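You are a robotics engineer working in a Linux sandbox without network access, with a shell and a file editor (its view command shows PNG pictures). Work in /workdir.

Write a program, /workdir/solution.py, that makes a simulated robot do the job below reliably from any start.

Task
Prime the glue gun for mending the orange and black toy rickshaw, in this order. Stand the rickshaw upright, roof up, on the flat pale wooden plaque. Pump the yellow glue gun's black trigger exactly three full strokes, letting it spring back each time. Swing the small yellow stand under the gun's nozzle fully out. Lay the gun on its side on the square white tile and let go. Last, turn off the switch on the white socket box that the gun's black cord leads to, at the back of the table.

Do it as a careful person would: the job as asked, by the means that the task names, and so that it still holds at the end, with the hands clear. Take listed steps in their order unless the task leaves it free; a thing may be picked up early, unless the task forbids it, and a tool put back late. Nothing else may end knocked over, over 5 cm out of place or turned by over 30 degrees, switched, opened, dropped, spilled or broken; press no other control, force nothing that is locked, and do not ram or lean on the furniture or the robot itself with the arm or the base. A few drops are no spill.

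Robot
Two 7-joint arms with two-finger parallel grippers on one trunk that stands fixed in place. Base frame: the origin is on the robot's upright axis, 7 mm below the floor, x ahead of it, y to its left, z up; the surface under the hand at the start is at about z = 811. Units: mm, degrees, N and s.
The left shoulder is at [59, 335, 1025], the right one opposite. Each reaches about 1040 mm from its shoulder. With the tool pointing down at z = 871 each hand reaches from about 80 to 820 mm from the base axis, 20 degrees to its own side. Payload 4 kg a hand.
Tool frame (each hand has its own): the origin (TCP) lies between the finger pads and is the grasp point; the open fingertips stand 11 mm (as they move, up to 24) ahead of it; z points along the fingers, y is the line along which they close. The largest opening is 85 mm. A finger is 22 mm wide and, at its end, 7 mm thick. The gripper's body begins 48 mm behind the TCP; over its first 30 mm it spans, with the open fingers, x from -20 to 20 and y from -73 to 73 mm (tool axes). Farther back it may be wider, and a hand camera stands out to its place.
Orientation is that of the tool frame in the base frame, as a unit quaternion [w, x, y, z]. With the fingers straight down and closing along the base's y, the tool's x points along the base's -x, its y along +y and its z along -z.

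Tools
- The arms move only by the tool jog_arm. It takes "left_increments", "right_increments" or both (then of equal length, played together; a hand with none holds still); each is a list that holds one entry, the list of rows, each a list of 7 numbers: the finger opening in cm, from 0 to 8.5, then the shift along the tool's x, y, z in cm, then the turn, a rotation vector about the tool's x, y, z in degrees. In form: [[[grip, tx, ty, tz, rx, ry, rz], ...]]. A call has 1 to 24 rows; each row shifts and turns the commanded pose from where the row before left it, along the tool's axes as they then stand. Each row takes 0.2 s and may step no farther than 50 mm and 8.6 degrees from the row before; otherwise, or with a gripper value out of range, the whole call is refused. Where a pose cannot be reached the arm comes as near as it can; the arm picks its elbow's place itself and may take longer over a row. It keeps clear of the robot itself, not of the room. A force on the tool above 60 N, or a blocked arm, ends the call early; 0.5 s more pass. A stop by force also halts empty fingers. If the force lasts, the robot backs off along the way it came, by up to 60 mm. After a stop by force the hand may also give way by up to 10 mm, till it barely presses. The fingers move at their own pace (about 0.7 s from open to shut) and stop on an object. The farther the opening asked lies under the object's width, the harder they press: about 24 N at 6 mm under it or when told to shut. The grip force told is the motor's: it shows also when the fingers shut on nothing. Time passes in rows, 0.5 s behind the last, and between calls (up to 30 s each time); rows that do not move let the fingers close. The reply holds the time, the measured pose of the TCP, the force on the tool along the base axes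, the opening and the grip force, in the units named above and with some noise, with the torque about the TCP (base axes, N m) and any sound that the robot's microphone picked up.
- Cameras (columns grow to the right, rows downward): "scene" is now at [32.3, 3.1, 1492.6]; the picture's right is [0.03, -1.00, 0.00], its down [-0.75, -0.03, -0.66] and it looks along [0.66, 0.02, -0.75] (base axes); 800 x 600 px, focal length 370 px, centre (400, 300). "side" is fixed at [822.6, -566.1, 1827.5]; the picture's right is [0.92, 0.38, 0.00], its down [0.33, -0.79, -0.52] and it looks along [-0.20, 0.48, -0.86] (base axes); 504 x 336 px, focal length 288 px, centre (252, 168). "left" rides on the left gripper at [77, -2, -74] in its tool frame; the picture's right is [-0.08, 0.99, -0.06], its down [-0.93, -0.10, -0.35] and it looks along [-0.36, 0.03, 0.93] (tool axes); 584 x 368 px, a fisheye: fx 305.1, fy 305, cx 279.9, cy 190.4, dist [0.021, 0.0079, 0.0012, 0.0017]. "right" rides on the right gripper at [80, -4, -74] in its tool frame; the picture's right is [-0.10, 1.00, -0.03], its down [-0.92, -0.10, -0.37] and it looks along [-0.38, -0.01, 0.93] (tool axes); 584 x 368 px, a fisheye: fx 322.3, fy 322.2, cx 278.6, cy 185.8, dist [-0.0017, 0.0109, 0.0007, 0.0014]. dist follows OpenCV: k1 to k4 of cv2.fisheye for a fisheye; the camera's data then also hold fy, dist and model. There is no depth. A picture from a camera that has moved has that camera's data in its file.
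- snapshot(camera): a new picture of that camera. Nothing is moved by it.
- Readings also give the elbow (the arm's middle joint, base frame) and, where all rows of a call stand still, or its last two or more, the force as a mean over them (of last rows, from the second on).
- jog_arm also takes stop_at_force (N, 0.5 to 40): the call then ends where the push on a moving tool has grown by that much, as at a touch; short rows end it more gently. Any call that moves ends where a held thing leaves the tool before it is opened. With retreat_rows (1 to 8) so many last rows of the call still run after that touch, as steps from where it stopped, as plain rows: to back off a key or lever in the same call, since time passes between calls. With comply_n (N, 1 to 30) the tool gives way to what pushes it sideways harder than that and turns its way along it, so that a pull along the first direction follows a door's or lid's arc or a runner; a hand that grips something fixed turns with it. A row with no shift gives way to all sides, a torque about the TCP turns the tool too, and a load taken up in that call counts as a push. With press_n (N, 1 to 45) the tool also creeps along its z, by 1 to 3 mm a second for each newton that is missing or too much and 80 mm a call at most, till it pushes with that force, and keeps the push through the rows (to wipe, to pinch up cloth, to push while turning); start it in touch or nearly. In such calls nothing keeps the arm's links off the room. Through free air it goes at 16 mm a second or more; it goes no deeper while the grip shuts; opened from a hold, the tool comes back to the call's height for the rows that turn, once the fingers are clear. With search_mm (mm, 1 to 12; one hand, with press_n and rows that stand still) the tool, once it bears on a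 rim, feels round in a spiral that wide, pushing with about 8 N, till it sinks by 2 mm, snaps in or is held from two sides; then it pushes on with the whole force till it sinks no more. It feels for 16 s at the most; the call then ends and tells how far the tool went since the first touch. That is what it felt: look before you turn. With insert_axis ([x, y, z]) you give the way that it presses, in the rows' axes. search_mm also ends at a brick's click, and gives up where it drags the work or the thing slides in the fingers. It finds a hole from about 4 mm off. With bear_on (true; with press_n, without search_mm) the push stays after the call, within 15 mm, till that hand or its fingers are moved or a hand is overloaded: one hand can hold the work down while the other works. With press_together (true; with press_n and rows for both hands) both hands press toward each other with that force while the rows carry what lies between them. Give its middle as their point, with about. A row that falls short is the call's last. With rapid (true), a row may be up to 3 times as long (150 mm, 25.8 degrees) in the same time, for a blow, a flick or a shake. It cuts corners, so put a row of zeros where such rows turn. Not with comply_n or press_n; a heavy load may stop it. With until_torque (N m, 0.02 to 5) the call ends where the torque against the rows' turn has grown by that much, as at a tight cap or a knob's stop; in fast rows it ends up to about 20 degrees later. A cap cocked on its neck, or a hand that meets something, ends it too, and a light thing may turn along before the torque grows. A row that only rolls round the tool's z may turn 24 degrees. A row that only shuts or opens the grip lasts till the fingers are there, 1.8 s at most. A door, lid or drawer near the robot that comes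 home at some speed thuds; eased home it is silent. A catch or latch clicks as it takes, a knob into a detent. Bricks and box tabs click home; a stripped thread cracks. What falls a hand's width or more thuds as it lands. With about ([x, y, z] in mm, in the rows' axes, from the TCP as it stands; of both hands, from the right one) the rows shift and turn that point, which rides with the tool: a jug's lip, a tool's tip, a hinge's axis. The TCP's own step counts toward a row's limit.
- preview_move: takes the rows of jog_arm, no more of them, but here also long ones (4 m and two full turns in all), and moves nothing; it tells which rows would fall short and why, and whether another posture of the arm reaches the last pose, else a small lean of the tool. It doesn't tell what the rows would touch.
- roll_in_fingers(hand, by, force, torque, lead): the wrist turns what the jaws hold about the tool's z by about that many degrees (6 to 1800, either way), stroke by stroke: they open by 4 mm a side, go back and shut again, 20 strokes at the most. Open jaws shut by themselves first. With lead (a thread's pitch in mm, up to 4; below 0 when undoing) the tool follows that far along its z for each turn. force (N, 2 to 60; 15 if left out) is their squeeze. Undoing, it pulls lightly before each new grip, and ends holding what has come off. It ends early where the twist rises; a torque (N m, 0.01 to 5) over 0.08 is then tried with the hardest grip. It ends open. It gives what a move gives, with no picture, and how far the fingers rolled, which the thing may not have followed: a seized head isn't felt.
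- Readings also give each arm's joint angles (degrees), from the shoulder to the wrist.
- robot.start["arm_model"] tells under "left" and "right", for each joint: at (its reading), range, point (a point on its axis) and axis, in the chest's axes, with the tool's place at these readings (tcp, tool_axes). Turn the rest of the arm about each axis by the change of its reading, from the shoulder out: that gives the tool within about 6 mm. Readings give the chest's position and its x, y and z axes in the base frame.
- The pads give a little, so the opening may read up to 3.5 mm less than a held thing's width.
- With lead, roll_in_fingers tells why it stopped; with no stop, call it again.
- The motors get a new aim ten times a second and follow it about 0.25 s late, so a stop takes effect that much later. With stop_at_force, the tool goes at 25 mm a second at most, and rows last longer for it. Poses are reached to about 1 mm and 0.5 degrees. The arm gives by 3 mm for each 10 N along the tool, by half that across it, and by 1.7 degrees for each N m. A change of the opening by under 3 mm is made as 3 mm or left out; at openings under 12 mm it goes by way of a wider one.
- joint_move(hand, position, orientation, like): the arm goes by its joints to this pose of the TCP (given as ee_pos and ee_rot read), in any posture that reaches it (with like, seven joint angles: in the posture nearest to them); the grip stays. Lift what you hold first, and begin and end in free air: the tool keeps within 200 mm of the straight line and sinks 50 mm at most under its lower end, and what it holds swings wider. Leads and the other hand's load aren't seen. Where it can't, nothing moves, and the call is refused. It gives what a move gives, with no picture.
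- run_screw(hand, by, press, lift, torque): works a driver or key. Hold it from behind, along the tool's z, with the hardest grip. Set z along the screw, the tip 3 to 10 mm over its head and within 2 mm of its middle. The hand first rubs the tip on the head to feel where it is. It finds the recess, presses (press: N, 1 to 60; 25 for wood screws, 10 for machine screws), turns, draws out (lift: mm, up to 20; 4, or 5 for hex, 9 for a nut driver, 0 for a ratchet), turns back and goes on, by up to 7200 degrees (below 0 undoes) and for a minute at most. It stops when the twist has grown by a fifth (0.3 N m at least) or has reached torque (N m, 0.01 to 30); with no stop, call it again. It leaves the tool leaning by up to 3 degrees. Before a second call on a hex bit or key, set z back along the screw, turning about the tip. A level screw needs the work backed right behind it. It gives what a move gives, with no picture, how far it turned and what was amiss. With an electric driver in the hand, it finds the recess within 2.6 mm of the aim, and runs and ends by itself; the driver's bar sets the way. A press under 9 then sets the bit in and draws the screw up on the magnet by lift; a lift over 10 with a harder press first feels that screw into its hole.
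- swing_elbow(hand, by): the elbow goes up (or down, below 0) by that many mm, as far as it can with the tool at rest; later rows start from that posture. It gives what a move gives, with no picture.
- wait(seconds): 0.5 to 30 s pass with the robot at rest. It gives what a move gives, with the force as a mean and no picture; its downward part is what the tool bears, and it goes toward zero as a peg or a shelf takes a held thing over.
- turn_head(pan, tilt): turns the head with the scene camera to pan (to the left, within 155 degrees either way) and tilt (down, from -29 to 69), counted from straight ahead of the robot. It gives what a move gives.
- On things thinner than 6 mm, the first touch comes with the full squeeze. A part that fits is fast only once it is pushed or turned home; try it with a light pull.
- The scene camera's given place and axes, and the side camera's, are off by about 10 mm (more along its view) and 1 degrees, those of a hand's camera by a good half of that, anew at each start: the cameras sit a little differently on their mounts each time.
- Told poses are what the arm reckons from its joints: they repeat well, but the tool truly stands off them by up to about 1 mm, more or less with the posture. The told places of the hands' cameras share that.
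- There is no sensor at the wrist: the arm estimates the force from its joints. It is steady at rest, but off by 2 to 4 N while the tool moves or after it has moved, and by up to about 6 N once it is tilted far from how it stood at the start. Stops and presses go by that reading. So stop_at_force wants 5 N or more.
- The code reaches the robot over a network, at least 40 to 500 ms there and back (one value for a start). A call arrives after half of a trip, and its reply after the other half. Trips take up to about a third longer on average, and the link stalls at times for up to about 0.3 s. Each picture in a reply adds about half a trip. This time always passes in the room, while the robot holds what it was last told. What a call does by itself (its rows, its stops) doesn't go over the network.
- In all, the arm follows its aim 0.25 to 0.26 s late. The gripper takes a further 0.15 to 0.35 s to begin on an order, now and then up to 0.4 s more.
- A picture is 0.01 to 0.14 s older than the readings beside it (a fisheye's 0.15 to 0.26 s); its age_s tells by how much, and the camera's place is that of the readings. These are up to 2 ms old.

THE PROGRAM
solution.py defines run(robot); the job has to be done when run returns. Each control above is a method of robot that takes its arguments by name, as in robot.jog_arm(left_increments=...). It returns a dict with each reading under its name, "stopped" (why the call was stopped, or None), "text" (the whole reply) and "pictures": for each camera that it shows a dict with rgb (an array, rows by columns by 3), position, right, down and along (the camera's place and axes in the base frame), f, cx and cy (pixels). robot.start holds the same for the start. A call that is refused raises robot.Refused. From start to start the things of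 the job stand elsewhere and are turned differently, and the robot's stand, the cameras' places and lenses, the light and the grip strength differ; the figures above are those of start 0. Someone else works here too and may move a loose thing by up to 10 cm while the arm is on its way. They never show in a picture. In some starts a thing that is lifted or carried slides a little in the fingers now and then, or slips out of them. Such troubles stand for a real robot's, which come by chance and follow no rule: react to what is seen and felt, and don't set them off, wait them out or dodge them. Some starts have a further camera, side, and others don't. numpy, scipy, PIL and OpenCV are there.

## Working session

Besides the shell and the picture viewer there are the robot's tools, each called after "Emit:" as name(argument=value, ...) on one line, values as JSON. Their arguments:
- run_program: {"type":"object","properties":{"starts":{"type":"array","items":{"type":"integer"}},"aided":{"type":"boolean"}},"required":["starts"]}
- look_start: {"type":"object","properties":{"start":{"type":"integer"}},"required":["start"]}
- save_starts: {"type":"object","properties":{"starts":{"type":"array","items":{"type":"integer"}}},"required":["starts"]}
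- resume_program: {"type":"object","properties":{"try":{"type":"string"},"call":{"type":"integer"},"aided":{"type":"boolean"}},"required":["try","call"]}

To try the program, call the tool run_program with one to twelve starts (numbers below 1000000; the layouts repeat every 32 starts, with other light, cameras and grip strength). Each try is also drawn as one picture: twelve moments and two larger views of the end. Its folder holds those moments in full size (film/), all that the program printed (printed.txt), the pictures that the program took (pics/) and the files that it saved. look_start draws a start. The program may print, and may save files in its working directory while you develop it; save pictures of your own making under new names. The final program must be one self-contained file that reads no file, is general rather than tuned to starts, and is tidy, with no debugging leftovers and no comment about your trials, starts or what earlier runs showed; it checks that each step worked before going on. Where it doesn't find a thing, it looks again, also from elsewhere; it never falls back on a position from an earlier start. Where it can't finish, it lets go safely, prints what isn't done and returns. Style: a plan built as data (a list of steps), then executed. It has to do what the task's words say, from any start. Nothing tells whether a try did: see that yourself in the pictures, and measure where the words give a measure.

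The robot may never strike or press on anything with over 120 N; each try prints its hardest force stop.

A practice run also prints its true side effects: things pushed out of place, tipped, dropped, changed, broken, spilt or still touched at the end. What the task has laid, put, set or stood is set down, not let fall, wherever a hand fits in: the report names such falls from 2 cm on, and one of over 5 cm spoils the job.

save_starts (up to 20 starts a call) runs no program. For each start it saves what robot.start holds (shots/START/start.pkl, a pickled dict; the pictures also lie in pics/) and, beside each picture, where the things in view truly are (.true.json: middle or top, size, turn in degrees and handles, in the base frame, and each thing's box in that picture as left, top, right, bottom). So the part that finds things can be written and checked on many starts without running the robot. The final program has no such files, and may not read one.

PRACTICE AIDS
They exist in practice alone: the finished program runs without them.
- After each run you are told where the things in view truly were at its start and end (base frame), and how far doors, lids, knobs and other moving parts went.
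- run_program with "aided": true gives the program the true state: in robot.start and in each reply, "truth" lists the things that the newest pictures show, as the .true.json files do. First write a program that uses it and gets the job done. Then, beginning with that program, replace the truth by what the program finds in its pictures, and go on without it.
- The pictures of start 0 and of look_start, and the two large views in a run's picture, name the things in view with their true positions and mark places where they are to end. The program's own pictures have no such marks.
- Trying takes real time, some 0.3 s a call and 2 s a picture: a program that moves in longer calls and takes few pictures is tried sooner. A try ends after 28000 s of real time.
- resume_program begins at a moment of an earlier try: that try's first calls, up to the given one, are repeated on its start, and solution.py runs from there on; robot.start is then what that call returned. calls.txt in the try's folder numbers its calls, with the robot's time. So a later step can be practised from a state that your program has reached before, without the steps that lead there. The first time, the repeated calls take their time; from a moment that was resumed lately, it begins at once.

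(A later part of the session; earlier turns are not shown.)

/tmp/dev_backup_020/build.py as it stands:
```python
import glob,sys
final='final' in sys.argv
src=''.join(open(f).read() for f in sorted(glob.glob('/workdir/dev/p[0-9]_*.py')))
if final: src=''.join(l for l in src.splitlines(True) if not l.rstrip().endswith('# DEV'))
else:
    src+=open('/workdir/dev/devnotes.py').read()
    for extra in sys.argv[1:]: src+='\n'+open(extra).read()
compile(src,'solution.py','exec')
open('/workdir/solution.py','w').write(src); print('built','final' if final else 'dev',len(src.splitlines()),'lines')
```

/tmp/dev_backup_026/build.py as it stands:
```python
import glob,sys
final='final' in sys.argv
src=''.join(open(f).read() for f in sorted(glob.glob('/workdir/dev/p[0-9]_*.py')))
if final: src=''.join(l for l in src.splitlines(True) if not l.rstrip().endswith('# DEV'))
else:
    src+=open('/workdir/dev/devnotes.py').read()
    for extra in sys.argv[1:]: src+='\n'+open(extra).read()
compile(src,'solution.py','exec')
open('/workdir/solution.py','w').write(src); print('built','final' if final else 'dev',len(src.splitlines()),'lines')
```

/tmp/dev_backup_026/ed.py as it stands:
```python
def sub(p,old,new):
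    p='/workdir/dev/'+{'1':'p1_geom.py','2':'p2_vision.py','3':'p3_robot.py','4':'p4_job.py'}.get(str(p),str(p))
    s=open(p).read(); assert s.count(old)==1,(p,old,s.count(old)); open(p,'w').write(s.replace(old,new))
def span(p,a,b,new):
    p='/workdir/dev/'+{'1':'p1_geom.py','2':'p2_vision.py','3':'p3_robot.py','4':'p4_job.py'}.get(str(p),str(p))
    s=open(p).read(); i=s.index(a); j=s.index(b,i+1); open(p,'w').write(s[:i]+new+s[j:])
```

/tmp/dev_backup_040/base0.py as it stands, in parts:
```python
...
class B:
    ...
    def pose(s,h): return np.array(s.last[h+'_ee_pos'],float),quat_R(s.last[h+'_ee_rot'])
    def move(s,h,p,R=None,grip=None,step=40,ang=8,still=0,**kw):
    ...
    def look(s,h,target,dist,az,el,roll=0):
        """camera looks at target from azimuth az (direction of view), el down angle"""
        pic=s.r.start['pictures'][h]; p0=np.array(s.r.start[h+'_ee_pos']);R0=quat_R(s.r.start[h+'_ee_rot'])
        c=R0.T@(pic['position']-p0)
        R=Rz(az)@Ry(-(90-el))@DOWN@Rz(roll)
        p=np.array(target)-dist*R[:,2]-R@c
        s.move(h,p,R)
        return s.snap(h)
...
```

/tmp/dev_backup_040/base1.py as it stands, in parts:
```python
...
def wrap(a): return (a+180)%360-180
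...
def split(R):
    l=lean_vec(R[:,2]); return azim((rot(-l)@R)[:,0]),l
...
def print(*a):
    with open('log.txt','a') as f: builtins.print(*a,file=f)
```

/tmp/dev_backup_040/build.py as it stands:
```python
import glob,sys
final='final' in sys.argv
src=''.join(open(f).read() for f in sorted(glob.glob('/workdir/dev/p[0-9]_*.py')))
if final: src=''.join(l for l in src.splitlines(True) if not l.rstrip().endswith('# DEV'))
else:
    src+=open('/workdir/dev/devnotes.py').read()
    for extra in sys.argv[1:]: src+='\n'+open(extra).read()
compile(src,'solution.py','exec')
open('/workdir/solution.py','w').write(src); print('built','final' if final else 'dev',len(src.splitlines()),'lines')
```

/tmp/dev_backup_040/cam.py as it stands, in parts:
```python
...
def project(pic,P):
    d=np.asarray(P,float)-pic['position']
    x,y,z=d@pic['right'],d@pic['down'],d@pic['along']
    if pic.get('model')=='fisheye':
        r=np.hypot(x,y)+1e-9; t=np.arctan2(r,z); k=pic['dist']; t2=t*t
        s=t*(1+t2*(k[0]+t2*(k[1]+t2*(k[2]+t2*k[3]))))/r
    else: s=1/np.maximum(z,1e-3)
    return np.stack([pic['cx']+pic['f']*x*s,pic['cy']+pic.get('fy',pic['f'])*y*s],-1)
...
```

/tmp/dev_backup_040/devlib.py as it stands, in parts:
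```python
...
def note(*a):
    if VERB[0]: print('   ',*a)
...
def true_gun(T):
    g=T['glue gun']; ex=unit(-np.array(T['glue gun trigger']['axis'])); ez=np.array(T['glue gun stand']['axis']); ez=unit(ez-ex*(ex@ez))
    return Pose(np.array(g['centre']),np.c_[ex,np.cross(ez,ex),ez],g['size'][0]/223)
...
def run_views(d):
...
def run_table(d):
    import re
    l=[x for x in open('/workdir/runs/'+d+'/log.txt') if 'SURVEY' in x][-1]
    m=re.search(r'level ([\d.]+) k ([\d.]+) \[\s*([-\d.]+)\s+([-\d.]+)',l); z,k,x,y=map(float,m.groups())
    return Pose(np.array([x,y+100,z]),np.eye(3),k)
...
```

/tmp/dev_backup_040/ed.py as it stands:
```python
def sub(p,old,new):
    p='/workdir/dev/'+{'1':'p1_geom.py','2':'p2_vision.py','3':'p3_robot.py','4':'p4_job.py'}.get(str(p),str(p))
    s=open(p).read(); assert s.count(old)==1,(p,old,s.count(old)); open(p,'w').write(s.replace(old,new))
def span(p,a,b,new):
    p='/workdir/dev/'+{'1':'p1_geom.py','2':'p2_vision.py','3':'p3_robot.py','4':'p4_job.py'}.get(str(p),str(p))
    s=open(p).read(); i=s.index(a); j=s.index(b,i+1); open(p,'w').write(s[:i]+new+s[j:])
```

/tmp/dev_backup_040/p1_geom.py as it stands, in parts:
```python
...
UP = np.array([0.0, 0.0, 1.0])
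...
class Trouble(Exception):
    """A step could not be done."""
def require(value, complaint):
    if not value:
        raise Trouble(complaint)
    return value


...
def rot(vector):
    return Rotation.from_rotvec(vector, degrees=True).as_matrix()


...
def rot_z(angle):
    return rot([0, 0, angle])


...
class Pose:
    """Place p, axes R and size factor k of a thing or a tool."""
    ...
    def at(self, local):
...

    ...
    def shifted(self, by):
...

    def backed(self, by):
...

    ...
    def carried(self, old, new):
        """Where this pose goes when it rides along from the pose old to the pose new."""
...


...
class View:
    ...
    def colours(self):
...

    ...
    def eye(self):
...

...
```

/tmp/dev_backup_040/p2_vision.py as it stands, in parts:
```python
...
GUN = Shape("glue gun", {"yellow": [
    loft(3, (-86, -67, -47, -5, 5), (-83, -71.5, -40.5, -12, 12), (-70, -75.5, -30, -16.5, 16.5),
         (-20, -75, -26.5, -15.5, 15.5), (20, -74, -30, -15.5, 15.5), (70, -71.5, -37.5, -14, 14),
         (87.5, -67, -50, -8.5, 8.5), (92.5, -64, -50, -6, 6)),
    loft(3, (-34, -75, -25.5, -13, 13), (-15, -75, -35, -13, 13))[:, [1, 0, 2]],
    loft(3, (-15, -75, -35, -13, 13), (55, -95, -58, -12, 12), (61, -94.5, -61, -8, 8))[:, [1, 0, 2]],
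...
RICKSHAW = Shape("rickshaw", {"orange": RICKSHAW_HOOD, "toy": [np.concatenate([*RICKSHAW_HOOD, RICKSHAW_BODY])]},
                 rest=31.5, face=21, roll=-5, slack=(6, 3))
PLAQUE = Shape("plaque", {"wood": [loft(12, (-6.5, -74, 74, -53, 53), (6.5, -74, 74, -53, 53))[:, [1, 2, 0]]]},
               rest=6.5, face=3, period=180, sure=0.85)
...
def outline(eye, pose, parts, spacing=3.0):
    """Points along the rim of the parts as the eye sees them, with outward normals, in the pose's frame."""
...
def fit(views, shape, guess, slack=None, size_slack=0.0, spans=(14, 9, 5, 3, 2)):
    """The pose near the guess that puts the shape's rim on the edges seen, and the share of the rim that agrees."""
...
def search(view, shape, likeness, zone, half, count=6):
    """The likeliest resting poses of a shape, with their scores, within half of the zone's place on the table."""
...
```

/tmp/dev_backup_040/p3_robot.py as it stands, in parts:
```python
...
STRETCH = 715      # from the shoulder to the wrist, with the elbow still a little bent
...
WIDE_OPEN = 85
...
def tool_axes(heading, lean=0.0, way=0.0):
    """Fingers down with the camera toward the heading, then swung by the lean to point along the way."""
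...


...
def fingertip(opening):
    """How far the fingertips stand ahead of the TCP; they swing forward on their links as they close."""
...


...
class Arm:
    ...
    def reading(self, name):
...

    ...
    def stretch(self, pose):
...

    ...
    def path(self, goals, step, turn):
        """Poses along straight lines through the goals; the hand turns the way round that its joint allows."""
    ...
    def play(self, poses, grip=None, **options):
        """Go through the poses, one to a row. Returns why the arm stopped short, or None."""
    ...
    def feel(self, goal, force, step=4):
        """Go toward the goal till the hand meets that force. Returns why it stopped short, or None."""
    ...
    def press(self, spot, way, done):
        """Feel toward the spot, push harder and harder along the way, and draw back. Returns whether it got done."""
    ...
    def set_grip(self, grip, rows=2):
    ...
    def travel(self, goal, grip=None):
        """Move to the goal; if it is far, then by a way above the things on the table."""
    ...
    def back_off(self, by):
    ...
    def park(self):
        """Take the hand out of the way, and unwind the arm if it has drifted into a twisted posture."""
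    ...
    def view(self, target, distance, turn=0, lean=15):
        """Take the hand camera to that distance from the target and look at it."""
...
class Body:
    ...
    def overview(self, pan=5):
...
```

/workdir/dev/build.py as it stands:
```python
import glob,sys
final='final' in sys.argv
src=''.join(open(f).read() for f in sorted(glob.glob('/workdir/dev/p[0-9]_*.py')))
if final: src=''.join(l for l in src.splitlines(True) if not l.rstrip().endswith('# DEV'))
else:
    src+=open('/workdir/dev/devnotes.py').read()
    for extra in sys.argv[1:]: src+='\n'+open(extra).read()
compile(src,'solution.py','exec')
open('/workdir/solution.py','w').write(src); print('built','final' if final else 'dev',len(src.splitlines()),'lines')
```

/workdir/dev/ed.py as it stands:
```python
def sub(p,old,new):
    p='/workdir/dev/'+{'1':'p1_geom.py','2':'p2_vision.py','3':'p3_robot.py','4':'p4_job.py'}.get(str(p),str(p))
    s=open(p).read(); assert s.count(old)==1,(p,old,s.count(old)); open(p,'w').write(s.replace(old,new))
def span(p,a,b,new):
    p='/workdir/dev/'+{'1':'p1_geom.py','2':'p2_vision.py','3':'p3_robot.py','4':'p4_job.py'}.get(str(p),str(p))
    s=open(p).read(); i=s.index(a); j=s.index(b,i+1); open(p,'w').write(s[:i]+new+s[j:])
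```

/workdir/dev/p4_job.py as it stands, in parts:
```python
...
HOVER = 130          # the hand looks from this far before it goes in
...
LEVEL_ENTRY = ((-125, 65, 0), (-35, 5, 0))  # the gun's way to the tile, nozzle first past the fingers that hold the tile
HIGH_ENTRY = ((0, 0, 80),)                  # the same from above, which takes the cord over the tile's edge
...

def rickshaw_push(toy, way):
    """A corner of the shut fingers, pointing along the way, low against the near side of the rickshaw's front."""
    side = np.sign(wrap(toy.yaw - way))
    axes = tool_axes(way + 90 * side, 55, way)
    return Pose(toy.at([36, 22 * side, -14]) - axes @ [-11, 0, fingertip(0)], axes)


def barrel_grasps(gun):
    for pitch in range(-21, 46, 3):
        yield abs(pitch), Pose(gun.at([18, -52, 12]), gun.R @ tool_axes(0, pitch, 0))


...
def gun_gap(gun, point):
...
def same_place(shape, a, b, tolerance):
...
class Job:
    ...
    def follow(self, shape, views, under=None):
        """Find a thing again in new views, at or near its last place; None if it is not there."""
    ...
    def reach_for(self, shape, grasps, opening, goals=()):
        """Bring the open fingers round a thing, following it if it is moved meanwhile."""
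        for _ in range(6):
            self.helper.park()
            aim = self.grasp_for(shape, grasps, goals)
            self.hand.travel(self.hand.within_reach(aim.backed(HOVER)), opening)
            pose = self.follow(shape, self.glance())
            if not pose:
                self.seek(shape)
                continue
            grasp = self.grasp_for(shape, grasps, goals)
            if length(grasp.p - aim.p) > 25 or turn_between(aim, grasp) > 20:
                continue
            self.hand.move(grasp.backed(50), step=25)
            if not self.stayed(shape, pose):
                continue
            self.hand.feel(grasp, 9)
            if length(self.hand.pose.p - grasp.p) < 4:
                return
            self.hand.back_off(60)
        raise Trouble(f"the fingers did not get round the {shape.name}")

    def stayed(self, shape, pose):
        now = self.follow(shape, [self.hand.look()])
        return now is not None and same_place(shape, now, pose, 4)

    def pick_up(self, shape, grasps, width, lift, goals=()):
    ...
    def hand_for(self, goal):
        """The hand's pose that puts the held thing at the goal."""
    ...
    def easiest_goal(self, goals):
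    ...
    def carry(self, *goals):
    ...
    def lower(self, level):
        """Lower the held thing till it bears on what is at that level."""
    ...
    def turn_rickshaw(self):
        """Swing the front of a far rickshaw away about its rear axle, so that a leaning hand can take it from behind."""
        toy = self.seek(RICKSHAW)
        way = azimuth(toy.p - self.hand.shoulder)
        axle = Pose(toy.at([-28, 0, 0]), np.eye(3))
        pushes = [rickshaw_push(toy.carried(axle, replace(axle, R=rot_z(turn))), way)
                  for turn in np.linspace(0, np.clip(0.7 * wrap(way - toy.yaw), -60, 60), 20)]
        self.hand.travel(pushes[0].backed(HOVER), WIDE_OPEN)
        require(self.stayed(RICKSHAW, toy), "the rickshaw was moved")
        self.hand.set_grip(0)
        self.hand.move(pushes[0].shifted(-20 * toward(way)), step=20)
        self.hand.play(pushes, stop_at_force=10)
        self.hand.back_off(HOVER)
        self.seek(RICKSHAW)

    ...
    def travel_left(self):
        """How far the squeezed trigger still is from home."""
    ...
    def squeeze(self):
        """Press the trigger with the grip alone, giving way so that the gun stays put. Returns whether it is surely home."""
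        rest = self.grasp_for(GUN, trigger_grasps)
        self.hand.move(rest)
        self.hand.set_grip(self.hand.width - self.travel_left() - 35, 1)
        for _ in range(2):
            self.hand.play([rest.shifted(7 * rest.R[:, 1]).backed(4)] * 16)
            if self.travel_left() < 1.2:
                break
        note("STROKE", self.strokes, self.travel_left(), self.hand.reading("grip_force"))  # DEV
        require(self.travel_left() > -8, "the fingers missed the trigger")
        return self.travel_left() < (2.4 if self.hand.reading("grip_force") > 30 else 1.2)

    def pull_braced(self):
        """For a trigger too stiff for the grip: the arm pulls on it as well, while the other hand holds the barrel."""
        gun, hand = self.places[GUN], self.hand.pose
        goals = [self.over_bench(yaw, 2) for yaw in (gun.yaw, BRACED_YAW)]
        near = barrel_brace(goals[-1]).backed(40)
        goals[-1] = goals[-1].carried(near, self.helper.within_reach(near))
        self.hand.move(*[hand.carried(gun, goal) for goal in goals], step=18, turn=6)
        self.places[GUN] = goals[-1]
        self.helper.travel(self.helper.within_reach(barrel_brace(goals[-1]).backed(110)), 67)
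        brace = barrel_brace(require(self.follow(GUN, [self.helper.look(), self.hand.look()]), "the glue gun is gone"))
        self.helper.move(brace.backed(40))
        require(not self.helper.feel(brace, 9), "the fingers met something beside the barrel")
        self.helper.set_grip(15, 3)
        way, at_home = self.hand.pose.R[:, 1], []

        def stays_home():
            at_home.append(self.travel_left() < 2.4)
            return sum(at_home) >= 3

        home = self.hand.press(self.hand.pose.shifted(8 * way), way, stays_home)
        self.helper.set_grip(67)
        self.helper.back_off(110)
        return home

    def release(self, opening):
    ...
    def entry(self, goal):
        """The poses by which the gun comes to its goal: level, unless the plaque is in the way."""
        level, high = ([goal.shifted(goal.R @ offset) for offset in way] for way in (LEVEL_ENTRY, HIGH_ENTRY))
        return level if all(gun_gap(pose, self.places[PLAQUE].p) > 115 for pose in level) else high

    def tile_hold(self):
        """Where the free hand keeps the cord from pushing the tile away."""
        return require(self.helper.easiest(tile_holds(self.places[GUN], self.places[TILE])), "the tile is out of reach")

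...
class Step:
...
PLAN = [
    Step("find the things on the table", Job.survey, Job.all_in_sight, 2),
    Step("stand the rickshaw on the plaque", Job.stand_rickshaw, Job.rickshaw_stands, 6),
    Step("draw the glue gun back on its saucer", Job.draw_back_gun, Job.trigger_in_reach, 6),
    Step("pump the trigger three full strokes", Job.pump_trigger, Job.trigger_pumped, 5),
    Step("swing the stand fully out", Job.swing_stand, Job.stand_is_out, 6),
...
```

```bash
cd /workdir && for s in 130 133; do echo == $s; awk '/===== lay/{f++} f==1' runs/043_start$s/log.txt | grep -vE " view |TRUE" | cut -c1-135 | awk '{print} /TROUBLE/{exit}' | tail -n +20 | head -14; done; echo; grep -h SURVEY runs/0[34]*/log.txt | grep ERR | sed -E 's/.* k ([0-9.]+) \{.*/\1/' | sort -n | tr '\n' ' '
```

```text
== 130
 265.6   mv l [392. 135. 855.] h -14 l 2 err 1.1 0.4 F [ 0.   1.7 -2.4] w 35.1 43.1 q [13, 27, -22, 115, 14, 39, -31] 
 265.6 FOLLOW glue gun 0.99 [358.9  86.4 840.9] yaw -118.5 tilt 1.5 ERR [-1.1  0.4 -0.1] 0.5 1.0 k 0.995
 271.7   mv r [386.  -9. 862.] h -73 l 36 err 1.5 0.1 F [-0.5  0.3  0.6] w 50.5 0.0 q [1, 38, -29, 113, -35, 34, -68] 
 271.7 FOLLOW tile 0.44 [351.5 107.8 727.5] yaw 37.7 tilt 0.0 ERR [-36.5 -28.2  -1.5] -0.3
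 271.7 locate tile right [0.03, 0.05, 0.3, 0.02, 0.02, 0.02]
 271.7 locate tile left [0.02, 0.03, 0.02, 0.02, 0.01, 0.02]
 271.7 locate tile scene [0.14, 0.12, 0.2, 0.15, 0.03, 0.06]
 271.7   -> None
 279.7   mv r [ 300. -459. 1133.] h 30 l 10 err 2.7 0.2 F [-0.6  1.2  0.8] w 85.3 0.0 q [-31, -13, -2, 103, 0, 80, 59] 
 282.8   mv l [564. 154. 776.] h 20 l 2 err 0.7 0.4 F [-1.7  0.1 -2.6] w 35.1 42.5 q [12, 48, -11, 89, 10, 42, -46] 
 284.4   mv l [565. 153. 759.] h 20 l 2 err 0.6 0.0 F [-1.8  0.4 -1.8] w 35.1 42.9 q [12, 49, -10, 89, 10, 40, -46] 
 286.3   mv l [565. 154. 758.] h 20 l 2 err 8.9 0.5 F [-1.7  0.2 -2.3] w 35.1 42.8 q [12, 50, -10, 89, 9, 40, -46] stopped in row 6 (le
 287.7   mv l [565. 153. 757.] h 20 l 2 err 1.0 0.3 F [-0.8  0.9  0.5] w 54.8 0.1 q [12, 50, -10, 89, 10, 40, -46] 
 289.8   mv l [562. 158. 888.] h 20 l 2 err 1.3 0.1 F [-2.6  0.9 -0.6] w 54.8 0.1 q [11, 38, -12, 84, 7, 57, -44] 
== 133
 266.5 FOLLOW glue gun 0.89 [330.5 173.9 759.8] yaw -108.5 tilt 5.5 ERR [ 1.5  0.9 -2.2] -0.5 6.8 k 0.992
 272.3   mv r [269. -15. 869.] h -63 l 36 err 0.7 0.1 F [-1.5  2.1  2. ] w 50.0 0.1 q [-8, 37, -49, 126, -21, 24, -78] 
 272.3 FOLLOW tile 0.67 [208.5  94.8 735.1] yaw 86.7 tilt 0.0 ERR [-87.5 -23.2   1.1] 10.7
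 272.3 locate tile right [0.06, 0.06, 0.2, 0.03, 0.04, 0.02]
 272.3 locate tile left [0.03, 0.01, 0.13, 0.0, 0.08, 0.01]
 272.3 locate tile scene [0.03, 0.09, 0.29, 0.05, 0.02, 0.03]
 272.3   -> None
 280.1   mv r [ 299. -461. 1129.] h 30 l 10 err 1.6 0.3 F [-0.7  1.5  1.3] w 84.8 0.0 q [-54, -14, -18, 103, -5, 80, 66] 
 283.9   mv l [544.  55. 789.] h 22 l 16 err 0.7 0.2 F [ 0.5  0.9 -4. ] w 36.0 51.2 q [14, 59, -21, 65, 7, 70, -52] 
 285.6   mv l [544.  54. 770.] h 22 l 16 err 0.4 0.0 F [ 1.3  0.2 -2.7] w 36.0 51.0 q [14, 60, -20, 65, 7, 68, -52] 
 288.3   mv l [544.  55. 764.] h 22 l 16 err 3.6 0.0 F [ 0.3  0.2 -2.1] w 36.0 50.9 q [15, 61, -20, 65, 7, 67, -52] stopped in row 9 (l
 289.7   mv l [544.  54. 764.] h 22 l 16 err 0.2 0.0 F [ 0.3  0.  -0.6] w 54.7 0.1 q [15, 61, -20, 65, 7, 67, -52] 
 291.8   mv l [577.  66. 889.] h 22 l 16 err 1.1 0.3 F [ 1.3 -0.1 -0.6] w 54.7 0.2 q [14, 56, -20, 51, 5, 86, -50] 
 291.8 FOLLOW glue gun 0.87 [540.8  -5.5 745.5] yaw -84.7 tilt 8.3 ERR [-0.2  0.5  2.5] 0.3 1.7 k 0.992

0.972 0.992 0.993 0.995 0.995 1.001 1.002 1.002 1.003 1.005 
```

```bash
cd /workdir && python3 - <<'E'
import re,glob,numpy as np
np.set_printoptions(precision=1,suppress=True)
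# hover look (two views) followed by a close look (one view)
R={'rickshaw':[], 'glue gun':[]}
for d in sorted(glob.glob('runs/03[3-9]_start*')+glob.glob('runs/043_start*')):
    try: L=[l for l in open(d+'/log.txt').read().split('\n') if 'TRUE' not in l]
    except: continue
    for i in range(len(L)-4):
        for n in R:
            if 'FOLLOW '+n in L[i] and 'scene' in L[i-1] and 'mv l' in L[i+1] and 'left' in L[i+2] and 'FOLLOW '+n in L[i+3] and 'ERR' in L[i]:
                g=lambda l:list(map(float,re.search(r'ERR \[\s*([-\d.]+)\s+([-\d.]+)\s+([-\d.]+)\s*\] ([-\d.]+)',l).groups()))
                R[n].append(g(L[i])+g(L[i+3]))
for n,a in R.items():
    a=np.array(a); print(n,len(a)); print(' rms',np.sqrt((a**2).mean(0))); print(' max',abs(a).max(0)); print(' diff',np.sort(np.hypot(a[:,0]-a[:,4],a[:,1]-a[:,5]))[-5:],np.sort(abs(a[:,3]-a[:,7]))[-5:])
E
```

```text
rickshaw 9
 rms [0.5 1.  1.6 0.4 0.5 1.  2.6 0.4]
 max [0.8 2.3 3.3 0.5 1.  1.3 4.1 0.7]
 diff [0.4 0.5 0.6 1.  1.3] [0.1 0.1 0.2 0.2 0.3]
glue gun 42
 rms [0.8 0.8 3.3 0.4 1.1 1.  3.2 0.4]
 max [ 2.3  2.4 17.   0.8  2.6  2.8 17.1  0.8]
 diff [1.4 1.4 1.5 1.7 2.2] [0.4 0.5 0.6 0.7 1. ]
```

```bash
cd /workdir && grep -h SURVEY runs/042_start106/log.txt runs/042_start104/log.txt runs/043_start136/log.txt runs/043_start138/log.txt | cut -c1-130; cat dev/devlib.py | head -70; ls runs/043_start138/pics | head -12
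```

```text
  48.3 SURVEY guess 835.88 level 805.16 k 0.99 [882.6  12.7 829.5] yaw -31.1 tilt 6.8 {'scene': array([ 6.6,  1.5, -2. ,  0.2, -0.
  61.8 SURVEY guess 736.49 level 744.9 k 0.93 [870.    2.  767.2] yaw -31.3 tilt 6.6 {'scene': array([ 3.7,  3.3,  5.5,  0.2,  0.5
  49.0 SURVEY guess 722.18 level 743.34 k 0.92 [869.5   1.7 766.3] yaw -31.3 tilt 6.3 ERR [-0.5 -0.3 -0.7] -0.3 1.1 k 0.993 {'scen
  51.8 SURVEY guess 839.38 level 807.17 k 0.96 [880.8  14.  832.4] yaw -31.0 tilt 6.2 ERR [-1.2 -0.   3.4] 0.0 0.7 k 0.972 {'scene
import sys,glob,pickle,time,os
sys.path.insert(0,'/workdir/dev')
import numpy as np, cv2
np.set_printoptions(precision=1,suppress=True,linewidth=170)
from mont import mont
from cam import grid
VERB=[False]
def note(*a):
    if VERB[0]: print('   ',*a)
for f in sorted(glob.glob('/workdir/dev/p[0-9]_*.py')): exec(compile(open(f).read(),f,'exec'))
def survey(d,cal=True):
    D=pickle.load(open(d+'/shots.pkl','rb'))
    M={c:np.zeros(6) for c in('left','right','scene','side')}
    tz=None
    if cal: M,tz=pickle.load(open(d+'/cal.pkl','rb'))
    V=[]
    for s in D['shots']:
        v=View(s['cam'],s,M[s['cam']]); v.tag=s['tag']; v.hand=s['hand']; v.width=s['width']; V.append(v)
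    return V,D['truth'],M,tz
def true_gun(T):
    g=T['glue gun']; ex=unit(-np.array(T['glue gun trigger']['axis'])); ez=np.array(T['glue gun stand']['axis']); ez=unit(ez-ex*(ex@ez))
    return Pose(np.array(g['centre']),np.c_[ex,np.cross(ez,ex),ez],g['size'][0]/223)
def rectv(v,P,xr,yr,res,z=0,g=True,step=10):
    xs=np.arange(xr[0],xr[1],1/res); ys=np.arange(yr[1],yr[0],-1/res); X,Y=np.meshgrid(xs,ys)
    im,seen=v.sample(v.rgb,P.at(np.stack([X,Y,X*0+z],-1))); im=im[...,::-1].copy(); im[~seen]//=2
    return grid(im,xr,yr,res,step) if g else im
def tipz_(w): return 11+np.sqrt(57.15**2-(w/2-4.9)**2)-43.04
def gripper_(w):
    t=tipz_(w); h=w/2; out=[]
    for s in(1,-1):
        out.append(np.r_[box((-13,13),(h-2,h+9),[t+1]),box((-15,15),(h-2,h+24),[t-45])]*[1,s,1])
        out.append(np.r_[box((-20,20),(h-4,h+32),[t-40]),box((-22,22),(0,max(45,h+34)),[-70])]*[1,s,1])
    return out
def mask(v):
    if v.hand is None: return
    H=Pose(*v.hand); m=np.zeros(v.hidden.shape,np.uint8)
    for part in gripper_(v.width): cv2.fillConvexPoly(m,cv2.convexHull(v.project(H.at(part)).astype(np.int32)),1)
    v.hidden=m>0
NAMES={'glue gun':'glue gun','rickshaw':'toy rickshaw','plaque':'wooden plaque','tile':'ceramic tile'}

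import json
from PIL import Image
def run_views(d):
    d='/workdir/runs/'+d; recs=[]
    with open(d+'/views.pkl','rb') as f:
        while True:
            try: recs.append(pickle.load(f))
            except EOFError: break
    files=[p for p in sorted(glob.glob(d+'/pics/*.png'),key=lambda p:int(os.path.basename(p).split('_')[0])) if not os.path.basename(p).startswith('000_')]
    assert len(files)==len(recs),(len(files),len(recs))
    V=[]
    for p,r in zip(files,recs):
        j=json.load(open(p[:-4]+'.json')); j['rgb']=np.array(Image.open(p).convert('RGB'))
        v=View(r['camera'],j,r['mount']); v.t=r['t']; v.truth=r['truth']; v.file=p
        v.hidden=np.unpackbits(r['hidden'])[:v.hidden.size].reshape(v.hidden.shape)>0; V.append(v)
    for v in V: v.mount=[w.mount for w in V if w.camera==v.camera][-1]
    return V
def run_table(d):
    import re
    l=[x for x in open('/workdir/runs/'+d+'/log.txt') if 'SURVEY' in x][-1]
    m=re.search(r'level ([\d.]+) k ([\d.]+) \[\s*([-\d.]+)\s+([-\d.]+)',l); z,k,x,y=map(float,m.groups())
    return Pose(np.array([x,y+100,z]),np.eye(3),k)
def shot(s):
    """Start view of a saved start, the truth, and the table zone."""
    from tr import truth
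    st=pickle.load(open(f'/workdir/shots/{s}/start.pkl','rb')); T=truth(s)
    class R: start=st
    body=Body(R); v=View('scene',st['pictures']['scene'],np.zeros(6))
    for arm in body.arms: v.hide([arm.pose.at(part) for part in finger_parts(arm.width)]+arm.bulk())
    g=T['glue gun']; k=g['size'][0]/223
000_left.json
000_left.png
000_right.json
000_right.png
000_scene.json
000_scene.png
000_side.json
000_side.png
007_scene.json
007_scene.png
010_left.json
010_left.png
```

```bash
cd /workdir && cat > /tmp/k138.py <<'E'
import sys; sys.path.insert(0,'/workdir/dev')
from devlib import *
V=run_views('043_start138'); T=run_table('043_start138')
G=true_gun(V[6].truth); print(G.k)
ims=[]
for i in (0,2,3,5):
    v=V[i]; loc,_=outline(v.eye,G,GUN.layers['yellow']); px=v.project(G.at(loc))
    c=px.mean(0); r=int(abs(px-c).max()*1.2); S=320/(2*r)
    M=np.array([[S,0,160-S*c[0]],[0,S,160-S*c[1]]])
    a=cv2.warpAffine(v.rgb[...,::-1].copy(),M,(320,320)); b=cv2.cvtColor((cv2.warpAffine(v.colours['yellow'],M,(320,320))*255).astype(np.uint8),cv2.COLOR_GRAY2BGR)
    for p in (px-c)*S+160: cv2.circle(b,tuple(p.astype(int)),1,(0,0,255),-1)
    ims.append(np.vstack([a,b]))
cv2.imwrite('/tmp/k138.png',np.hstack(ims))
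for i in range(7):
    p,a=fit([V[i]],GUN,G,slack=(0.1,0.1),size_slack=0.05); print(i,V[i].camera,round(p.k/G.k,3),round(a,2),p.p-G.p)
p,a=fit(V[:7],GUN,G,size_slack=0.05); print(round(p.k/G.k,3),a,p.p-G.p)
E
python3 /tmp/k138.py
```

```text
0.9910313901345291
0 scene 0.984 0.96 [ 3.1 -0.   0. ]
1 left 0.968 0.92 [-1.3 -2.1 -0. ]
2 left 0.979 0.91 [-0.4 -1.4 -0. ]
3 left 0.983 0.93 [ 0.6  0.1 -0. ]
4 right 0.975 0.92 [-0.4  4.  -0. ]
5 right 0.989 0.96 [-1.1  0.3 -0. ]
6 right 0.978 0.93 [-0.6 -1.1 -0. ]
0.969 0.9354280683110905 [-1.8  0.6  3.7]
```

View /tmp/k138.png

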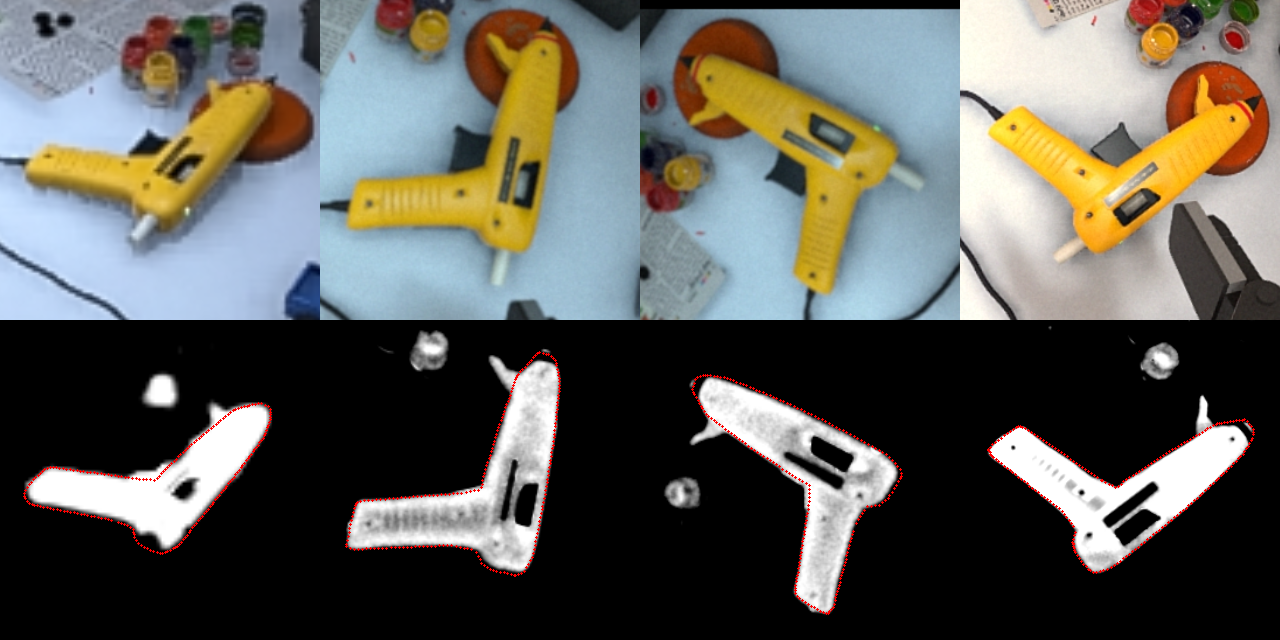

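```bash
cd /workdir/dev && python3 - <<'E'
from ed import *
sub(4,'''            if not self.stayed(shape, pose):
                continue
            self.hand.feel(grasp, 9)
''','''            if not self.stayed(shape, 9):
                continue
            if not same_place(shape, pose, self.places[shape], 3):
                grasp = grasp.carried(pose, self.places[shape])
                self.hand.move(grasp.backed(50))
            self.hand.feel(grasp, 9)
''')
sub(4,'''    def stayed(self, shape, pose):
        now = self.follow(shape, [self.hand.look()])
        return now is not None and same_place(shape, now, pose, 4)
''','''    def stayed(self, shape, tolerance):
        """Look at a thing again from closer by. Returns whether it is still about where it was."""
        last, now = self.places[shape], self.follow(shape, [self.hand.look()])
        return now is not None and same_place(shape, now, last, tolerance)
''')
span(4,'def rickshaw_push(toy, way):','def barrel_grasps','''def rickshaw_pushes(toy, way):
    """A corner of the shut fingers low against the rickshaw's front, swinging that about the rear axle toward the way."""
    side = np.sign(wrap(toy.yaw - way))
    axes = tool_axes(way + 90 * side, 55, way)
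    axle, front = toy.at([[-28, 0, 0], [36, 22 * side, -14]])
    return [Pose(axle + rot_z(turn) @ (front - axle) - axes @ [-11, 0, fingertip(0)], axes)
            for turn in np.linspace(0, np.clip(0.7 * wrap(way - toy.yaw), -60, 60), 20)]


''')
span(4,'        axle = Pose(toy.at([-28, 0, 0]), np.eye(3))','        self.hand.set_grip(0)\n','''        self.hand.travel(rickshaw_pushes(toy, way)[0].backed(HOVER), WIDE_OPEN)
        require(self.stayed(RICKSHAW, 15), "the rickshaw is no longer where it was")
        pushes = rickshaw_pushes(self.places[RICKSHAW], way)
''')
sub(4,'''        return self.travel_left() < (2.4 if self.hand.reading("grip_force") > 30 else 1.2)
''','''        return self.travel_left() < np.interp(self.hand.reading("grip_force"), (28, 32, 50), (1.2, 2.4, 4))
''')
sub(4,'''        way, at_home = self.hand.pose.R[:, 1], []

        def stays_home():
            at_home.append(self.travel_left() < 2.4)
            return sum(at_home) >= 3

        home = self.hand.press(self.hand.pose.shifted(8 * way), way, stays_home)
        self.helper.set_grip(67)
        self.helper.back_off(110)
        return home
''','''        way, gaps = self.hand.pose.R[:, 1], []

        def stays_home():
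            gaps.append(self.travel_left())
            return sum(gap < 2.4 for gap in gaps) >= 3

        self.hand.press(self.hand.pose.shifted(8 * way), way, stays_home)
        self.helper.set_grip(67)
        self.helper.back_off(110)
        return min(gaps) < 4
''')
span(4,'        """The poses by which the gun comes to its goal','    def tile_hold(self)','''        """The poses by which the gun comes to its goal: level, where the plaque and the arm's reach allow that."""
        level, high = ([goal.shifted(goal.R @ offset) for offset in way] for way in (LEVEL_ENTRY, HIGH_ENTRY))
        free = all(gun_gap(pose, self.places[PLAQUE].p) > 115 for pose in level)
        return level if free and self.hand.stretch(self.hand_for(level[0])) < STRETCH + 10 else high

''')
E
cat > hook_slip.py <<'E'
# test only: let the held thing fall once in chosen carries, by opening the fingers
_S = {"rng": None, "plan": None, "count": {}}
_carry = Job.carry
def _wrap_name(i, step):
    act = step.act
    def act2(job):
        _S["step"] = i
        act(job)
    step.act = act2
for _i, _st in enumerate(PLAN): _wrap_name(_i, _st)
def _carry2(self, *goals):
    if _S["rng"] is None:
        r = _S["rng"] = np.random.default_rng(int(abs(self.home.p[0] * 1000)))
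        _S["plan"] = {1: int(r.choice([2, 2, 3])), 2: 2, 4: 2, 5: int(r.choice([3, 4]))}
        note("SLIPPLAN", _S["plan"])
    i = _S["step"]; n = _S["count"][i] = _S["count"].get(i, 0) + 1
    if _S["plan"].get(i) != n:
        return _carry(self, *goals)
    hand = self.hand; start = hand.pose
    poses = hand.path([self.hand_for(g) for g in goals], 18, 6)
    cut = max(1, int(len(poses) * _S["rng"].uniform(0.4, 0.95)))
    hand.play(poses[:cut]); hand.set_grip(hand.width + 10, 2)
    self.places[self.held] = self.places[self.held].carried(start, hand.pose)
    note("SLIP", self.held.name, cut, len(poses))
    _S["lost"] = True
    raise Trouble("test slip")
Job.carry = _carry2
_has, _unhand = Job.has_hold, Job.unhand
Job.has_hold = lambda self: _has(self) and not _S.get("lost")
def _unhand2(self, **k):
    _S["lost"] = False; _unhand(self, **k)
Job.unhand = _unhand2
E
cd .. && python3 dev/build.py dev/hook_slip.py
```

```text
built dev 1540 lines
```

Emit:
run_program(starts=[138,131,142,149], aided=true)

```text
start 138: the program ran to its end; ended at 514 s after 300 calls; force stops 0; side effects: none; picture: runs/044_start138/film.png
truly, at the start (base frame, mm): toy rickshaw middle [959.0, 329.0, 838.0], turned -81.0 degrees; wooden plaque middle [829.0, 427.0, 813.0], turned 5.0 degrees; glue gun trigger middle [859.0, 10.0, 828.0], slid to -0.0 (shut 0.0, open 15.0); glue gun stand middle [922.0, -43.0, 838.0], turned to 0.0 degrees (shut 0.0, open 80.0); glue gun middle [882.0, 14.0, 829.0], turned -31.0 degrees; ceramic tile middle [551.0, 159.0, 810.0], turned 109.0 degrees; socket switch middle [817.0, -551.0, 859.0], turned to 10.0 degrees (shut -10.0, open 10.0); clay pot middle [611.0, -285.0, 842.0], turned -128.0 degrees; front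 axle middle [666.0, -186.0, 819.0], turned to 0.0 degrees (shut 0.0, open 360.0); glue gun cord middle [661.0, -190.0, 813.0]; toy truck middle [681.0, -155.0, 832.0], turned -116.0 degrees; rear axle middle [697.0, -122.0, 819.0], turned to 0.0 degrees (shut 0.0, open 360.0)
truly, at the end (base frame, mm): toy rickshaw middle [829.0, 427.0, 850.0], turned 5.0 degrees; wooden plaque middle [829.0, 427.0, 813.0], turned 5.0 degrees; glue gun trigger middle [534.0, 167.0, 828.0], slid to -0.0 (shut 0.0, open 15.0); glue gun stand middle [466.0, 146.0, 828.0], turned to 80.0 degrees (shut 0.0, open 80.0); glue gun middle [526.0, 144.0, 827.0], turned -148.0 degrees; ceramic tile middle [526.0, 165.0, 810.0], turned 112.0 degrees; socket switch middle [816.0, -551.0, 859.0], turned to -10.0 degrees (shut -10.0, open 10.0); gift card middle [491.0, -658.0, 871.0], its own corners [[496.0, -581.0, 869.0], [421.0, -691.0, 869.0], [487.0, -736.0, 869.0], [561.0, -626.0, 869.0]], 100% lying open
truly, parts that move: glue gun trigger slides from 0 (shut) to 15 (open) mm: -0 at the start, -0 to 14.7 on the way, -0 at the end; glue gun stand turns from 0 (shut) to 80 (open) degrees: 0 at the start, 0 to 80 on the way, 80 at the end; socket switch turns from -10 (shut) to 10 (open) degrees: 10 at the start, -10 to 10 on the way, -10 at the end; front axle turns from 0 (shut) to 360 (open) degrees: 0 at the start, 0 to 0 on the way, 0 at the end; rear axle turns from 0 (shut) to 360 (open) degrees: 0 at the start, 0 to 0 on the way, 0 at the end; spray bottle trigger turns from 0 (shut) to 20 (open) degrees: -0 at the start, -0 to -0 on the way, -0 at the end
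stand the rickshaw on the plaque: test slip
draw the glue gun back on its saucer: test slip
swing the stand fully out: test slip
lay the glue gun on the tile: test slip
All steps done.

start 131: the program ran to its end; ended at 336 s after 192 calls; force stops 0; side effects: none; picture: runs/044_start131/film.png
truly, at the start (base frame, mm): toy rickshaw middle [498.0, 342.0, 818.0], turned -108.0 degrees; wooden plaque middle [334.0, 516.0, 792.0], turned -6.0 degrees; glue gun trigger middle [598.0, 0.0, 808.0], slid to -0.0 (shut 0.0, open 15.0); glue gun stand middle [680.0, -8.0, 817.0], turned to 0.0 degrees (shut 0.0, open 80.0); glue gun middle [615.0, 16.0, 809.0], turned 3.0 degrees; ceramic tile middle [269.0, -93.0, 790.0], turned -84.0 degrees; socket switch middle [878.0, -488.0, 839.0], turned to 10.0 degrees (shut -10.0, open 10.0); rear axle middle [538.0, -200.0, 799.0], turned to 0.0 degrees (shut 0.0, open 360.0); toy truck middle [544.0, -237.0, 812.0], turned -82.0 degrees; toy wheel middle [485.0, 383.0, 795.0], turned -115.0 degrees; front axle middle [548.0, -271.0, 799.0], turned to 0.0 degrees (shut 0.0, open 360.0); glue gun cord middle [561.0, -282.0, 793.0]; clay pot middle [559.0, -383.0, 822.0], turned -94.0 degrees; clay saucer middle [701.0, -32.0, 793.0], turned -94.0 degrees; toy wheel middle [699.0, 196.0, 789.0], turned -94.0 degrees; red paint jar middle [692.0, 85.0, 806.0], turned -122.0 degrees
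truly, at the end (base frame, mm): toy rickshaw middle [331.0, 518.0, 830.0], turned 173.0 degrees; wooden plaque middle [335.0, 516.0, 792.0], turned -6.0 degrees; glue gun trigger middle [281.0, -81.0, 808.0], slid to -0.0 (shut 0.0, open 15.0); glue gun stand middle [243.0, -140.0, 808.0], turned to 80.0 degrees (shut 0.0, open 80.0); glue gun middle [289.0, -102.0, 807.0], turned -108.0 degrees; ceramic tile middle [265.0, -94.0, 790.0], turned -85.0 degrees; socket switch middle [877.0, -488.0, 839.0], turned to -10.0 degrees (shut -10.0, open 10.0); clay pot middle [559.0, -383.0, 822.0], turned -94.0 degrees; glue gun cord middle [490.0, -274.0, 794.0]; sponge middle [519.0, 652.0, 803.0]
truly, parts that move: glue gun trigger slides from 0 (shut) to 15 (open) mm: -0 at the start, -0 to 14.7 on the way, -0 at the end; glue gun stand turns from 0 (shut) to 80 (open) degrees: 0 at the start, 0 to 80 on the way, 80 at the end; socket switch turns from -10 (shut) to 10 (open) degrees: 10 at the start, -10 to 10 on the way, -10 at the end; rear axle turns from 0 (shut) to 360 (open) degrees: 0 at the start, 0 to 0 on the way, 0 at the end; front axle turns from 0 (shut) to 360 (open) degrees: 0 at the start, 0 to 0 on the way, 0 at the end; spray bottle trigger turns from 0 (shut) to 20 (open) degrees: -0 at the start, -0 to -0 on the way, -0 at the end
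stand the rickshaw on the plaque: test slip
draw the glue gun back on its saucer: test slip
swing the stand fully out: test slip
All steps done.

start 142: the program ran to its end; ended at 338 s after 195 calls; force stops 0; side effects: none; picture: runs/044_start142/film.png
truly, at the start (base frame, mm): toy rickshaw middle [538.0, 421.0, 733.0], turned -123.0 degrees; wooden plaque middle [355.0, 335.0, 711.0], turned -11.0 degrees; glue gun trigger middle [618.0, 85.0, 725.0], slid to -0.0 (shut 0.0, open 13.0); glue gun stand middle [690.0, 85.0, 733.0], turned to 0.0 degrees (shut 0.0, open 80.0); glue gun middle [631.0, 101.0, 726.0], turned 9.0 degrees; ceramic tile middle [333.0, 76.0, 709.0], turned -121.0 degrees; socket switch middle [905.0, -319.0, 752.0], turned to 10.0 degrees (shut -10.0, open 10.0); toy truck middle [590.0, -127.0, 729.0], turned -77.0 degrees; rear axle middle [582.0, -95.0, 717.0], turned to 0.0 degrees (shut 0.0, open 360.0); front axle middle [597.0, -156.0, 717.0], turned to 0.0 degrees (shut 0.0, open 360.0); glue gun cord middle [598.0, -162.0, 712.0]; toy wheel middle [690.0, 266.0, 708.0], turned -89.0 degrees; toy wheel middle [700.0, 281.0, 708.0], turned -64.0 degrees; clay pot middle [616.0, -254.0, 737.0], turned -89.0 degrees; toy wheel middle [711.0, 266.0, 708.0], turned -38.0 degrees; newspaper middle [749.0, 352.0, 706.0], its own corners [[639.0, 509.0, 727.0], [615.0, 197.0, 712.0], [868.0, 185.0, 706.0], [883.0, 507.0, 710.0]], 100% lying open
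truly, at the end (base frame, mm): toy rickshaw middle [353.0, 336.0, 745.0], turned -162.0 degrees; wooden plaque middle [355.0, 335.0, 711.0], turned -11.0 degrees; glue gun trigger middle [337.0, 84.0, 727.0], slid to -0.0 (shut 0.0, open 13.0); glue gun stand middle [306.0, 30.0, 726.0], turned to 80.0 degrees (shut 0.0, open 80.0); glue gun middle [345.0, 65.0, 727.0], turned -105.0 degrees; ceramic tile middle [333.0, 78.0, 709.0], turned -121.0 degrees; socket switch middle [903.0, -319.0, 752.0], turned to -10.0 degrees (shut -10.0, open 10.0)
truly, parts that move: glue gun trigger slides from 0 (shut) to 13 (open) mm: -0 at the start, -0 to 12.9 on the way, -0 at the end; glue gun stand turns from 0 (shut) to 80 (open) degrees: 0 at the start, 0 to 80 on the way, 80 at the end; socket switch turns from -10 (shut) to 10 (open) degrees: 10 at the start, -10 to 10 on the way, -10 at the end; rear axle turns from 0 (shut) to 360 (open) degrees: 0 at the start, 0 to 0 on the way, 0 at the end; front axle turns from 0 (shut) to 360 (open) degrees: 0 at the start, 0 to 0 on the way, 0 at the end; spray bottle trigger turns from 0 (shut) to 20 (open) degrees: -0 at the start, -0 to -0 on the way, -0 at the end
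stand the rickshaw on the plaque: test slip
draw the glue gun back on its saucer: test slip
swing the stand fully out: test slip
All steps done.

start 149: the program ran to its end; ended at 350 s after 193 calls; force stops 0; side effects: none; picture: runs/044_start149/film.png
truly, at the start (base frame, mm): toy rickshaw middle [453.0, 453.0, 834.0], turned 78.0 degrees; wooden plaque middle [346.0, 594.0, 808.0], turned -155.0 degrees; glue gun trigger middle [573.0, 168.0, 824.0], slid to -0.0 (shut 0.0, open 15.0); glue gun stand middle [655.0, 174.0, 833.0], turned to 0.0 degrees (shut 0.0, open 80.0); glue gun middle [587.0, 187.0, 825.0], turned 13.0 degrees; ceramic tile middle [258.0, -48.0, 806.0], turned 148.0 degrees; socket switch middle [934.0, -263.0, 855.0], turned to 10.0 degrees (shut -10.0, open 10.0); rear axle middle [550.0, -39.0, 815.0], turned to 0.0 degrees (shut 0.0, open 360.0); toy wheel middle [638.0, 379.0, 805.0], turned -84.0 degrees; toy truck middle [561.0, -75.0, 828.0], turned -72.0 degrees; toy wheel middle [648.0, 397.0, 805.0], turned -59.0 degrees; toy wheel middle [662.0, 381.0, 805.0], turned -34.0 degrees; front axle middle [572.0, -107.0, 815.0], turned to 0.0 degrees (shut 0.0, open 360.0); red paint jar middle [651.0, 268.0, 822.0], turned -112.0 degrees; glue gun cord middle [587.0, -116.0, 809.0]; yellow paint jar middle [646.0, 235.0, 822.0], turned -144.0 degrees
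truly, at the end (base frame, mm): toy rickshaw middle [345.0, 595.0, 846.0], turned 24.0 degrees; wooden plaque middle [346.0, 594.0, 808.0], turned -155.0 degrees; glue gun trigger middle [264.0, -38.0, 823.0], slid to -0.0 (shut 0.0, open 15.0); glue gun stand middle [228.0, -99.0, 823.0], turned to 80.0 degrees (shut 0.0, open 80.0); glue gun middle [273.0, -59.0, 822.0], turned -106.0 degrees; ceramic tile middle [258.0, -48.0, 806.0], turned 147.0 degrees; socket switch middle [933.0, -263.0, 855.0], turned to -10.0 degrees (shut -10.0, open 10.0); toy wheel middle [323.0, 558.0, 824.0], turned -46.0 degrees
truly, parts that move: glue gun trigger slides from 0 (shut) to 15 (open) mm: -0 at the start, -0 to 14.7 on the way, -0 at the end; glue gun stand turns from 0 (shut) to 80 (open) degrees: 0 at the start, 0 to 80 on the way, 80 at the end; socket switch turns from -10 (shut) to 10 (open) degrees: 10 at the start, -10 to 10 on the way, -10 at the end; rear axle turns from 0 (shut) to 360 (open) degrees: 0 at the start, 0 to 0 on the way, 0 at the end; front axle turns from 0 (shut) to 360 (open) degrees: 0 at the start, 0 to 0 on the way, 0 at the end; spray bottle trigger turns from 0 (shut) to 20 (open) degrees: -0 at the start, -0 to -0 on the way, -0 at the end
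stand the rickshaw on the plaque: test slip
draw the glue gun back on its saucer: test slip
swing the stand fully out: test slip
All steps done.
```

```bash
cd /workdir/dev && cat > hook_tip.py <<'E'
# test only: lay the rickshaw on its side, then look at it
def _tip(job):
    rng = np.random.default_rng(int(abs(job.home.p[0] * 1000)))
    job.pick_up(RICKSHAW, rickshaw_grasps, 52, 30)
    toy = job.places[RICKSHAW]
    goals = [(rng.uniform(0, 8), replace(toy, R=rot_z(t) @ toy.R @ rot([s * 58, 0, 0]))) for t in range(-90, 91, 30) for s in (1, -1)]
    goal = job.easiest_goal(goals)
    job.carry(goal); job.lower(job.table.p[2] + 8); job.held = None
    job.hand.set_grip(85); job.hand.move(job.hand.pose.backed(70), step=10); job.hand.back_off(60)
    note("TIPPED", goal.yaw, goal.R[:, 2])
def _look(job):
    p = job.places[RICKSHAW].p
    job.hand.park(); job.body.overview(); job.hand.view(p - 20 * UP, 330); job.hand.view(p - 20 * UP, 230, 60)
E
cat > hook_tiplook.py <<'E'
PLAN[1:] = [Step("tip", lambda j: (_tip(j), _look(j)), lambda j: True, 1)]
E
cd .. && python3 dev/build.py dev/hook_tip.py dev/hook_tiplook.py
```

```text
built dev 1523 lines
```

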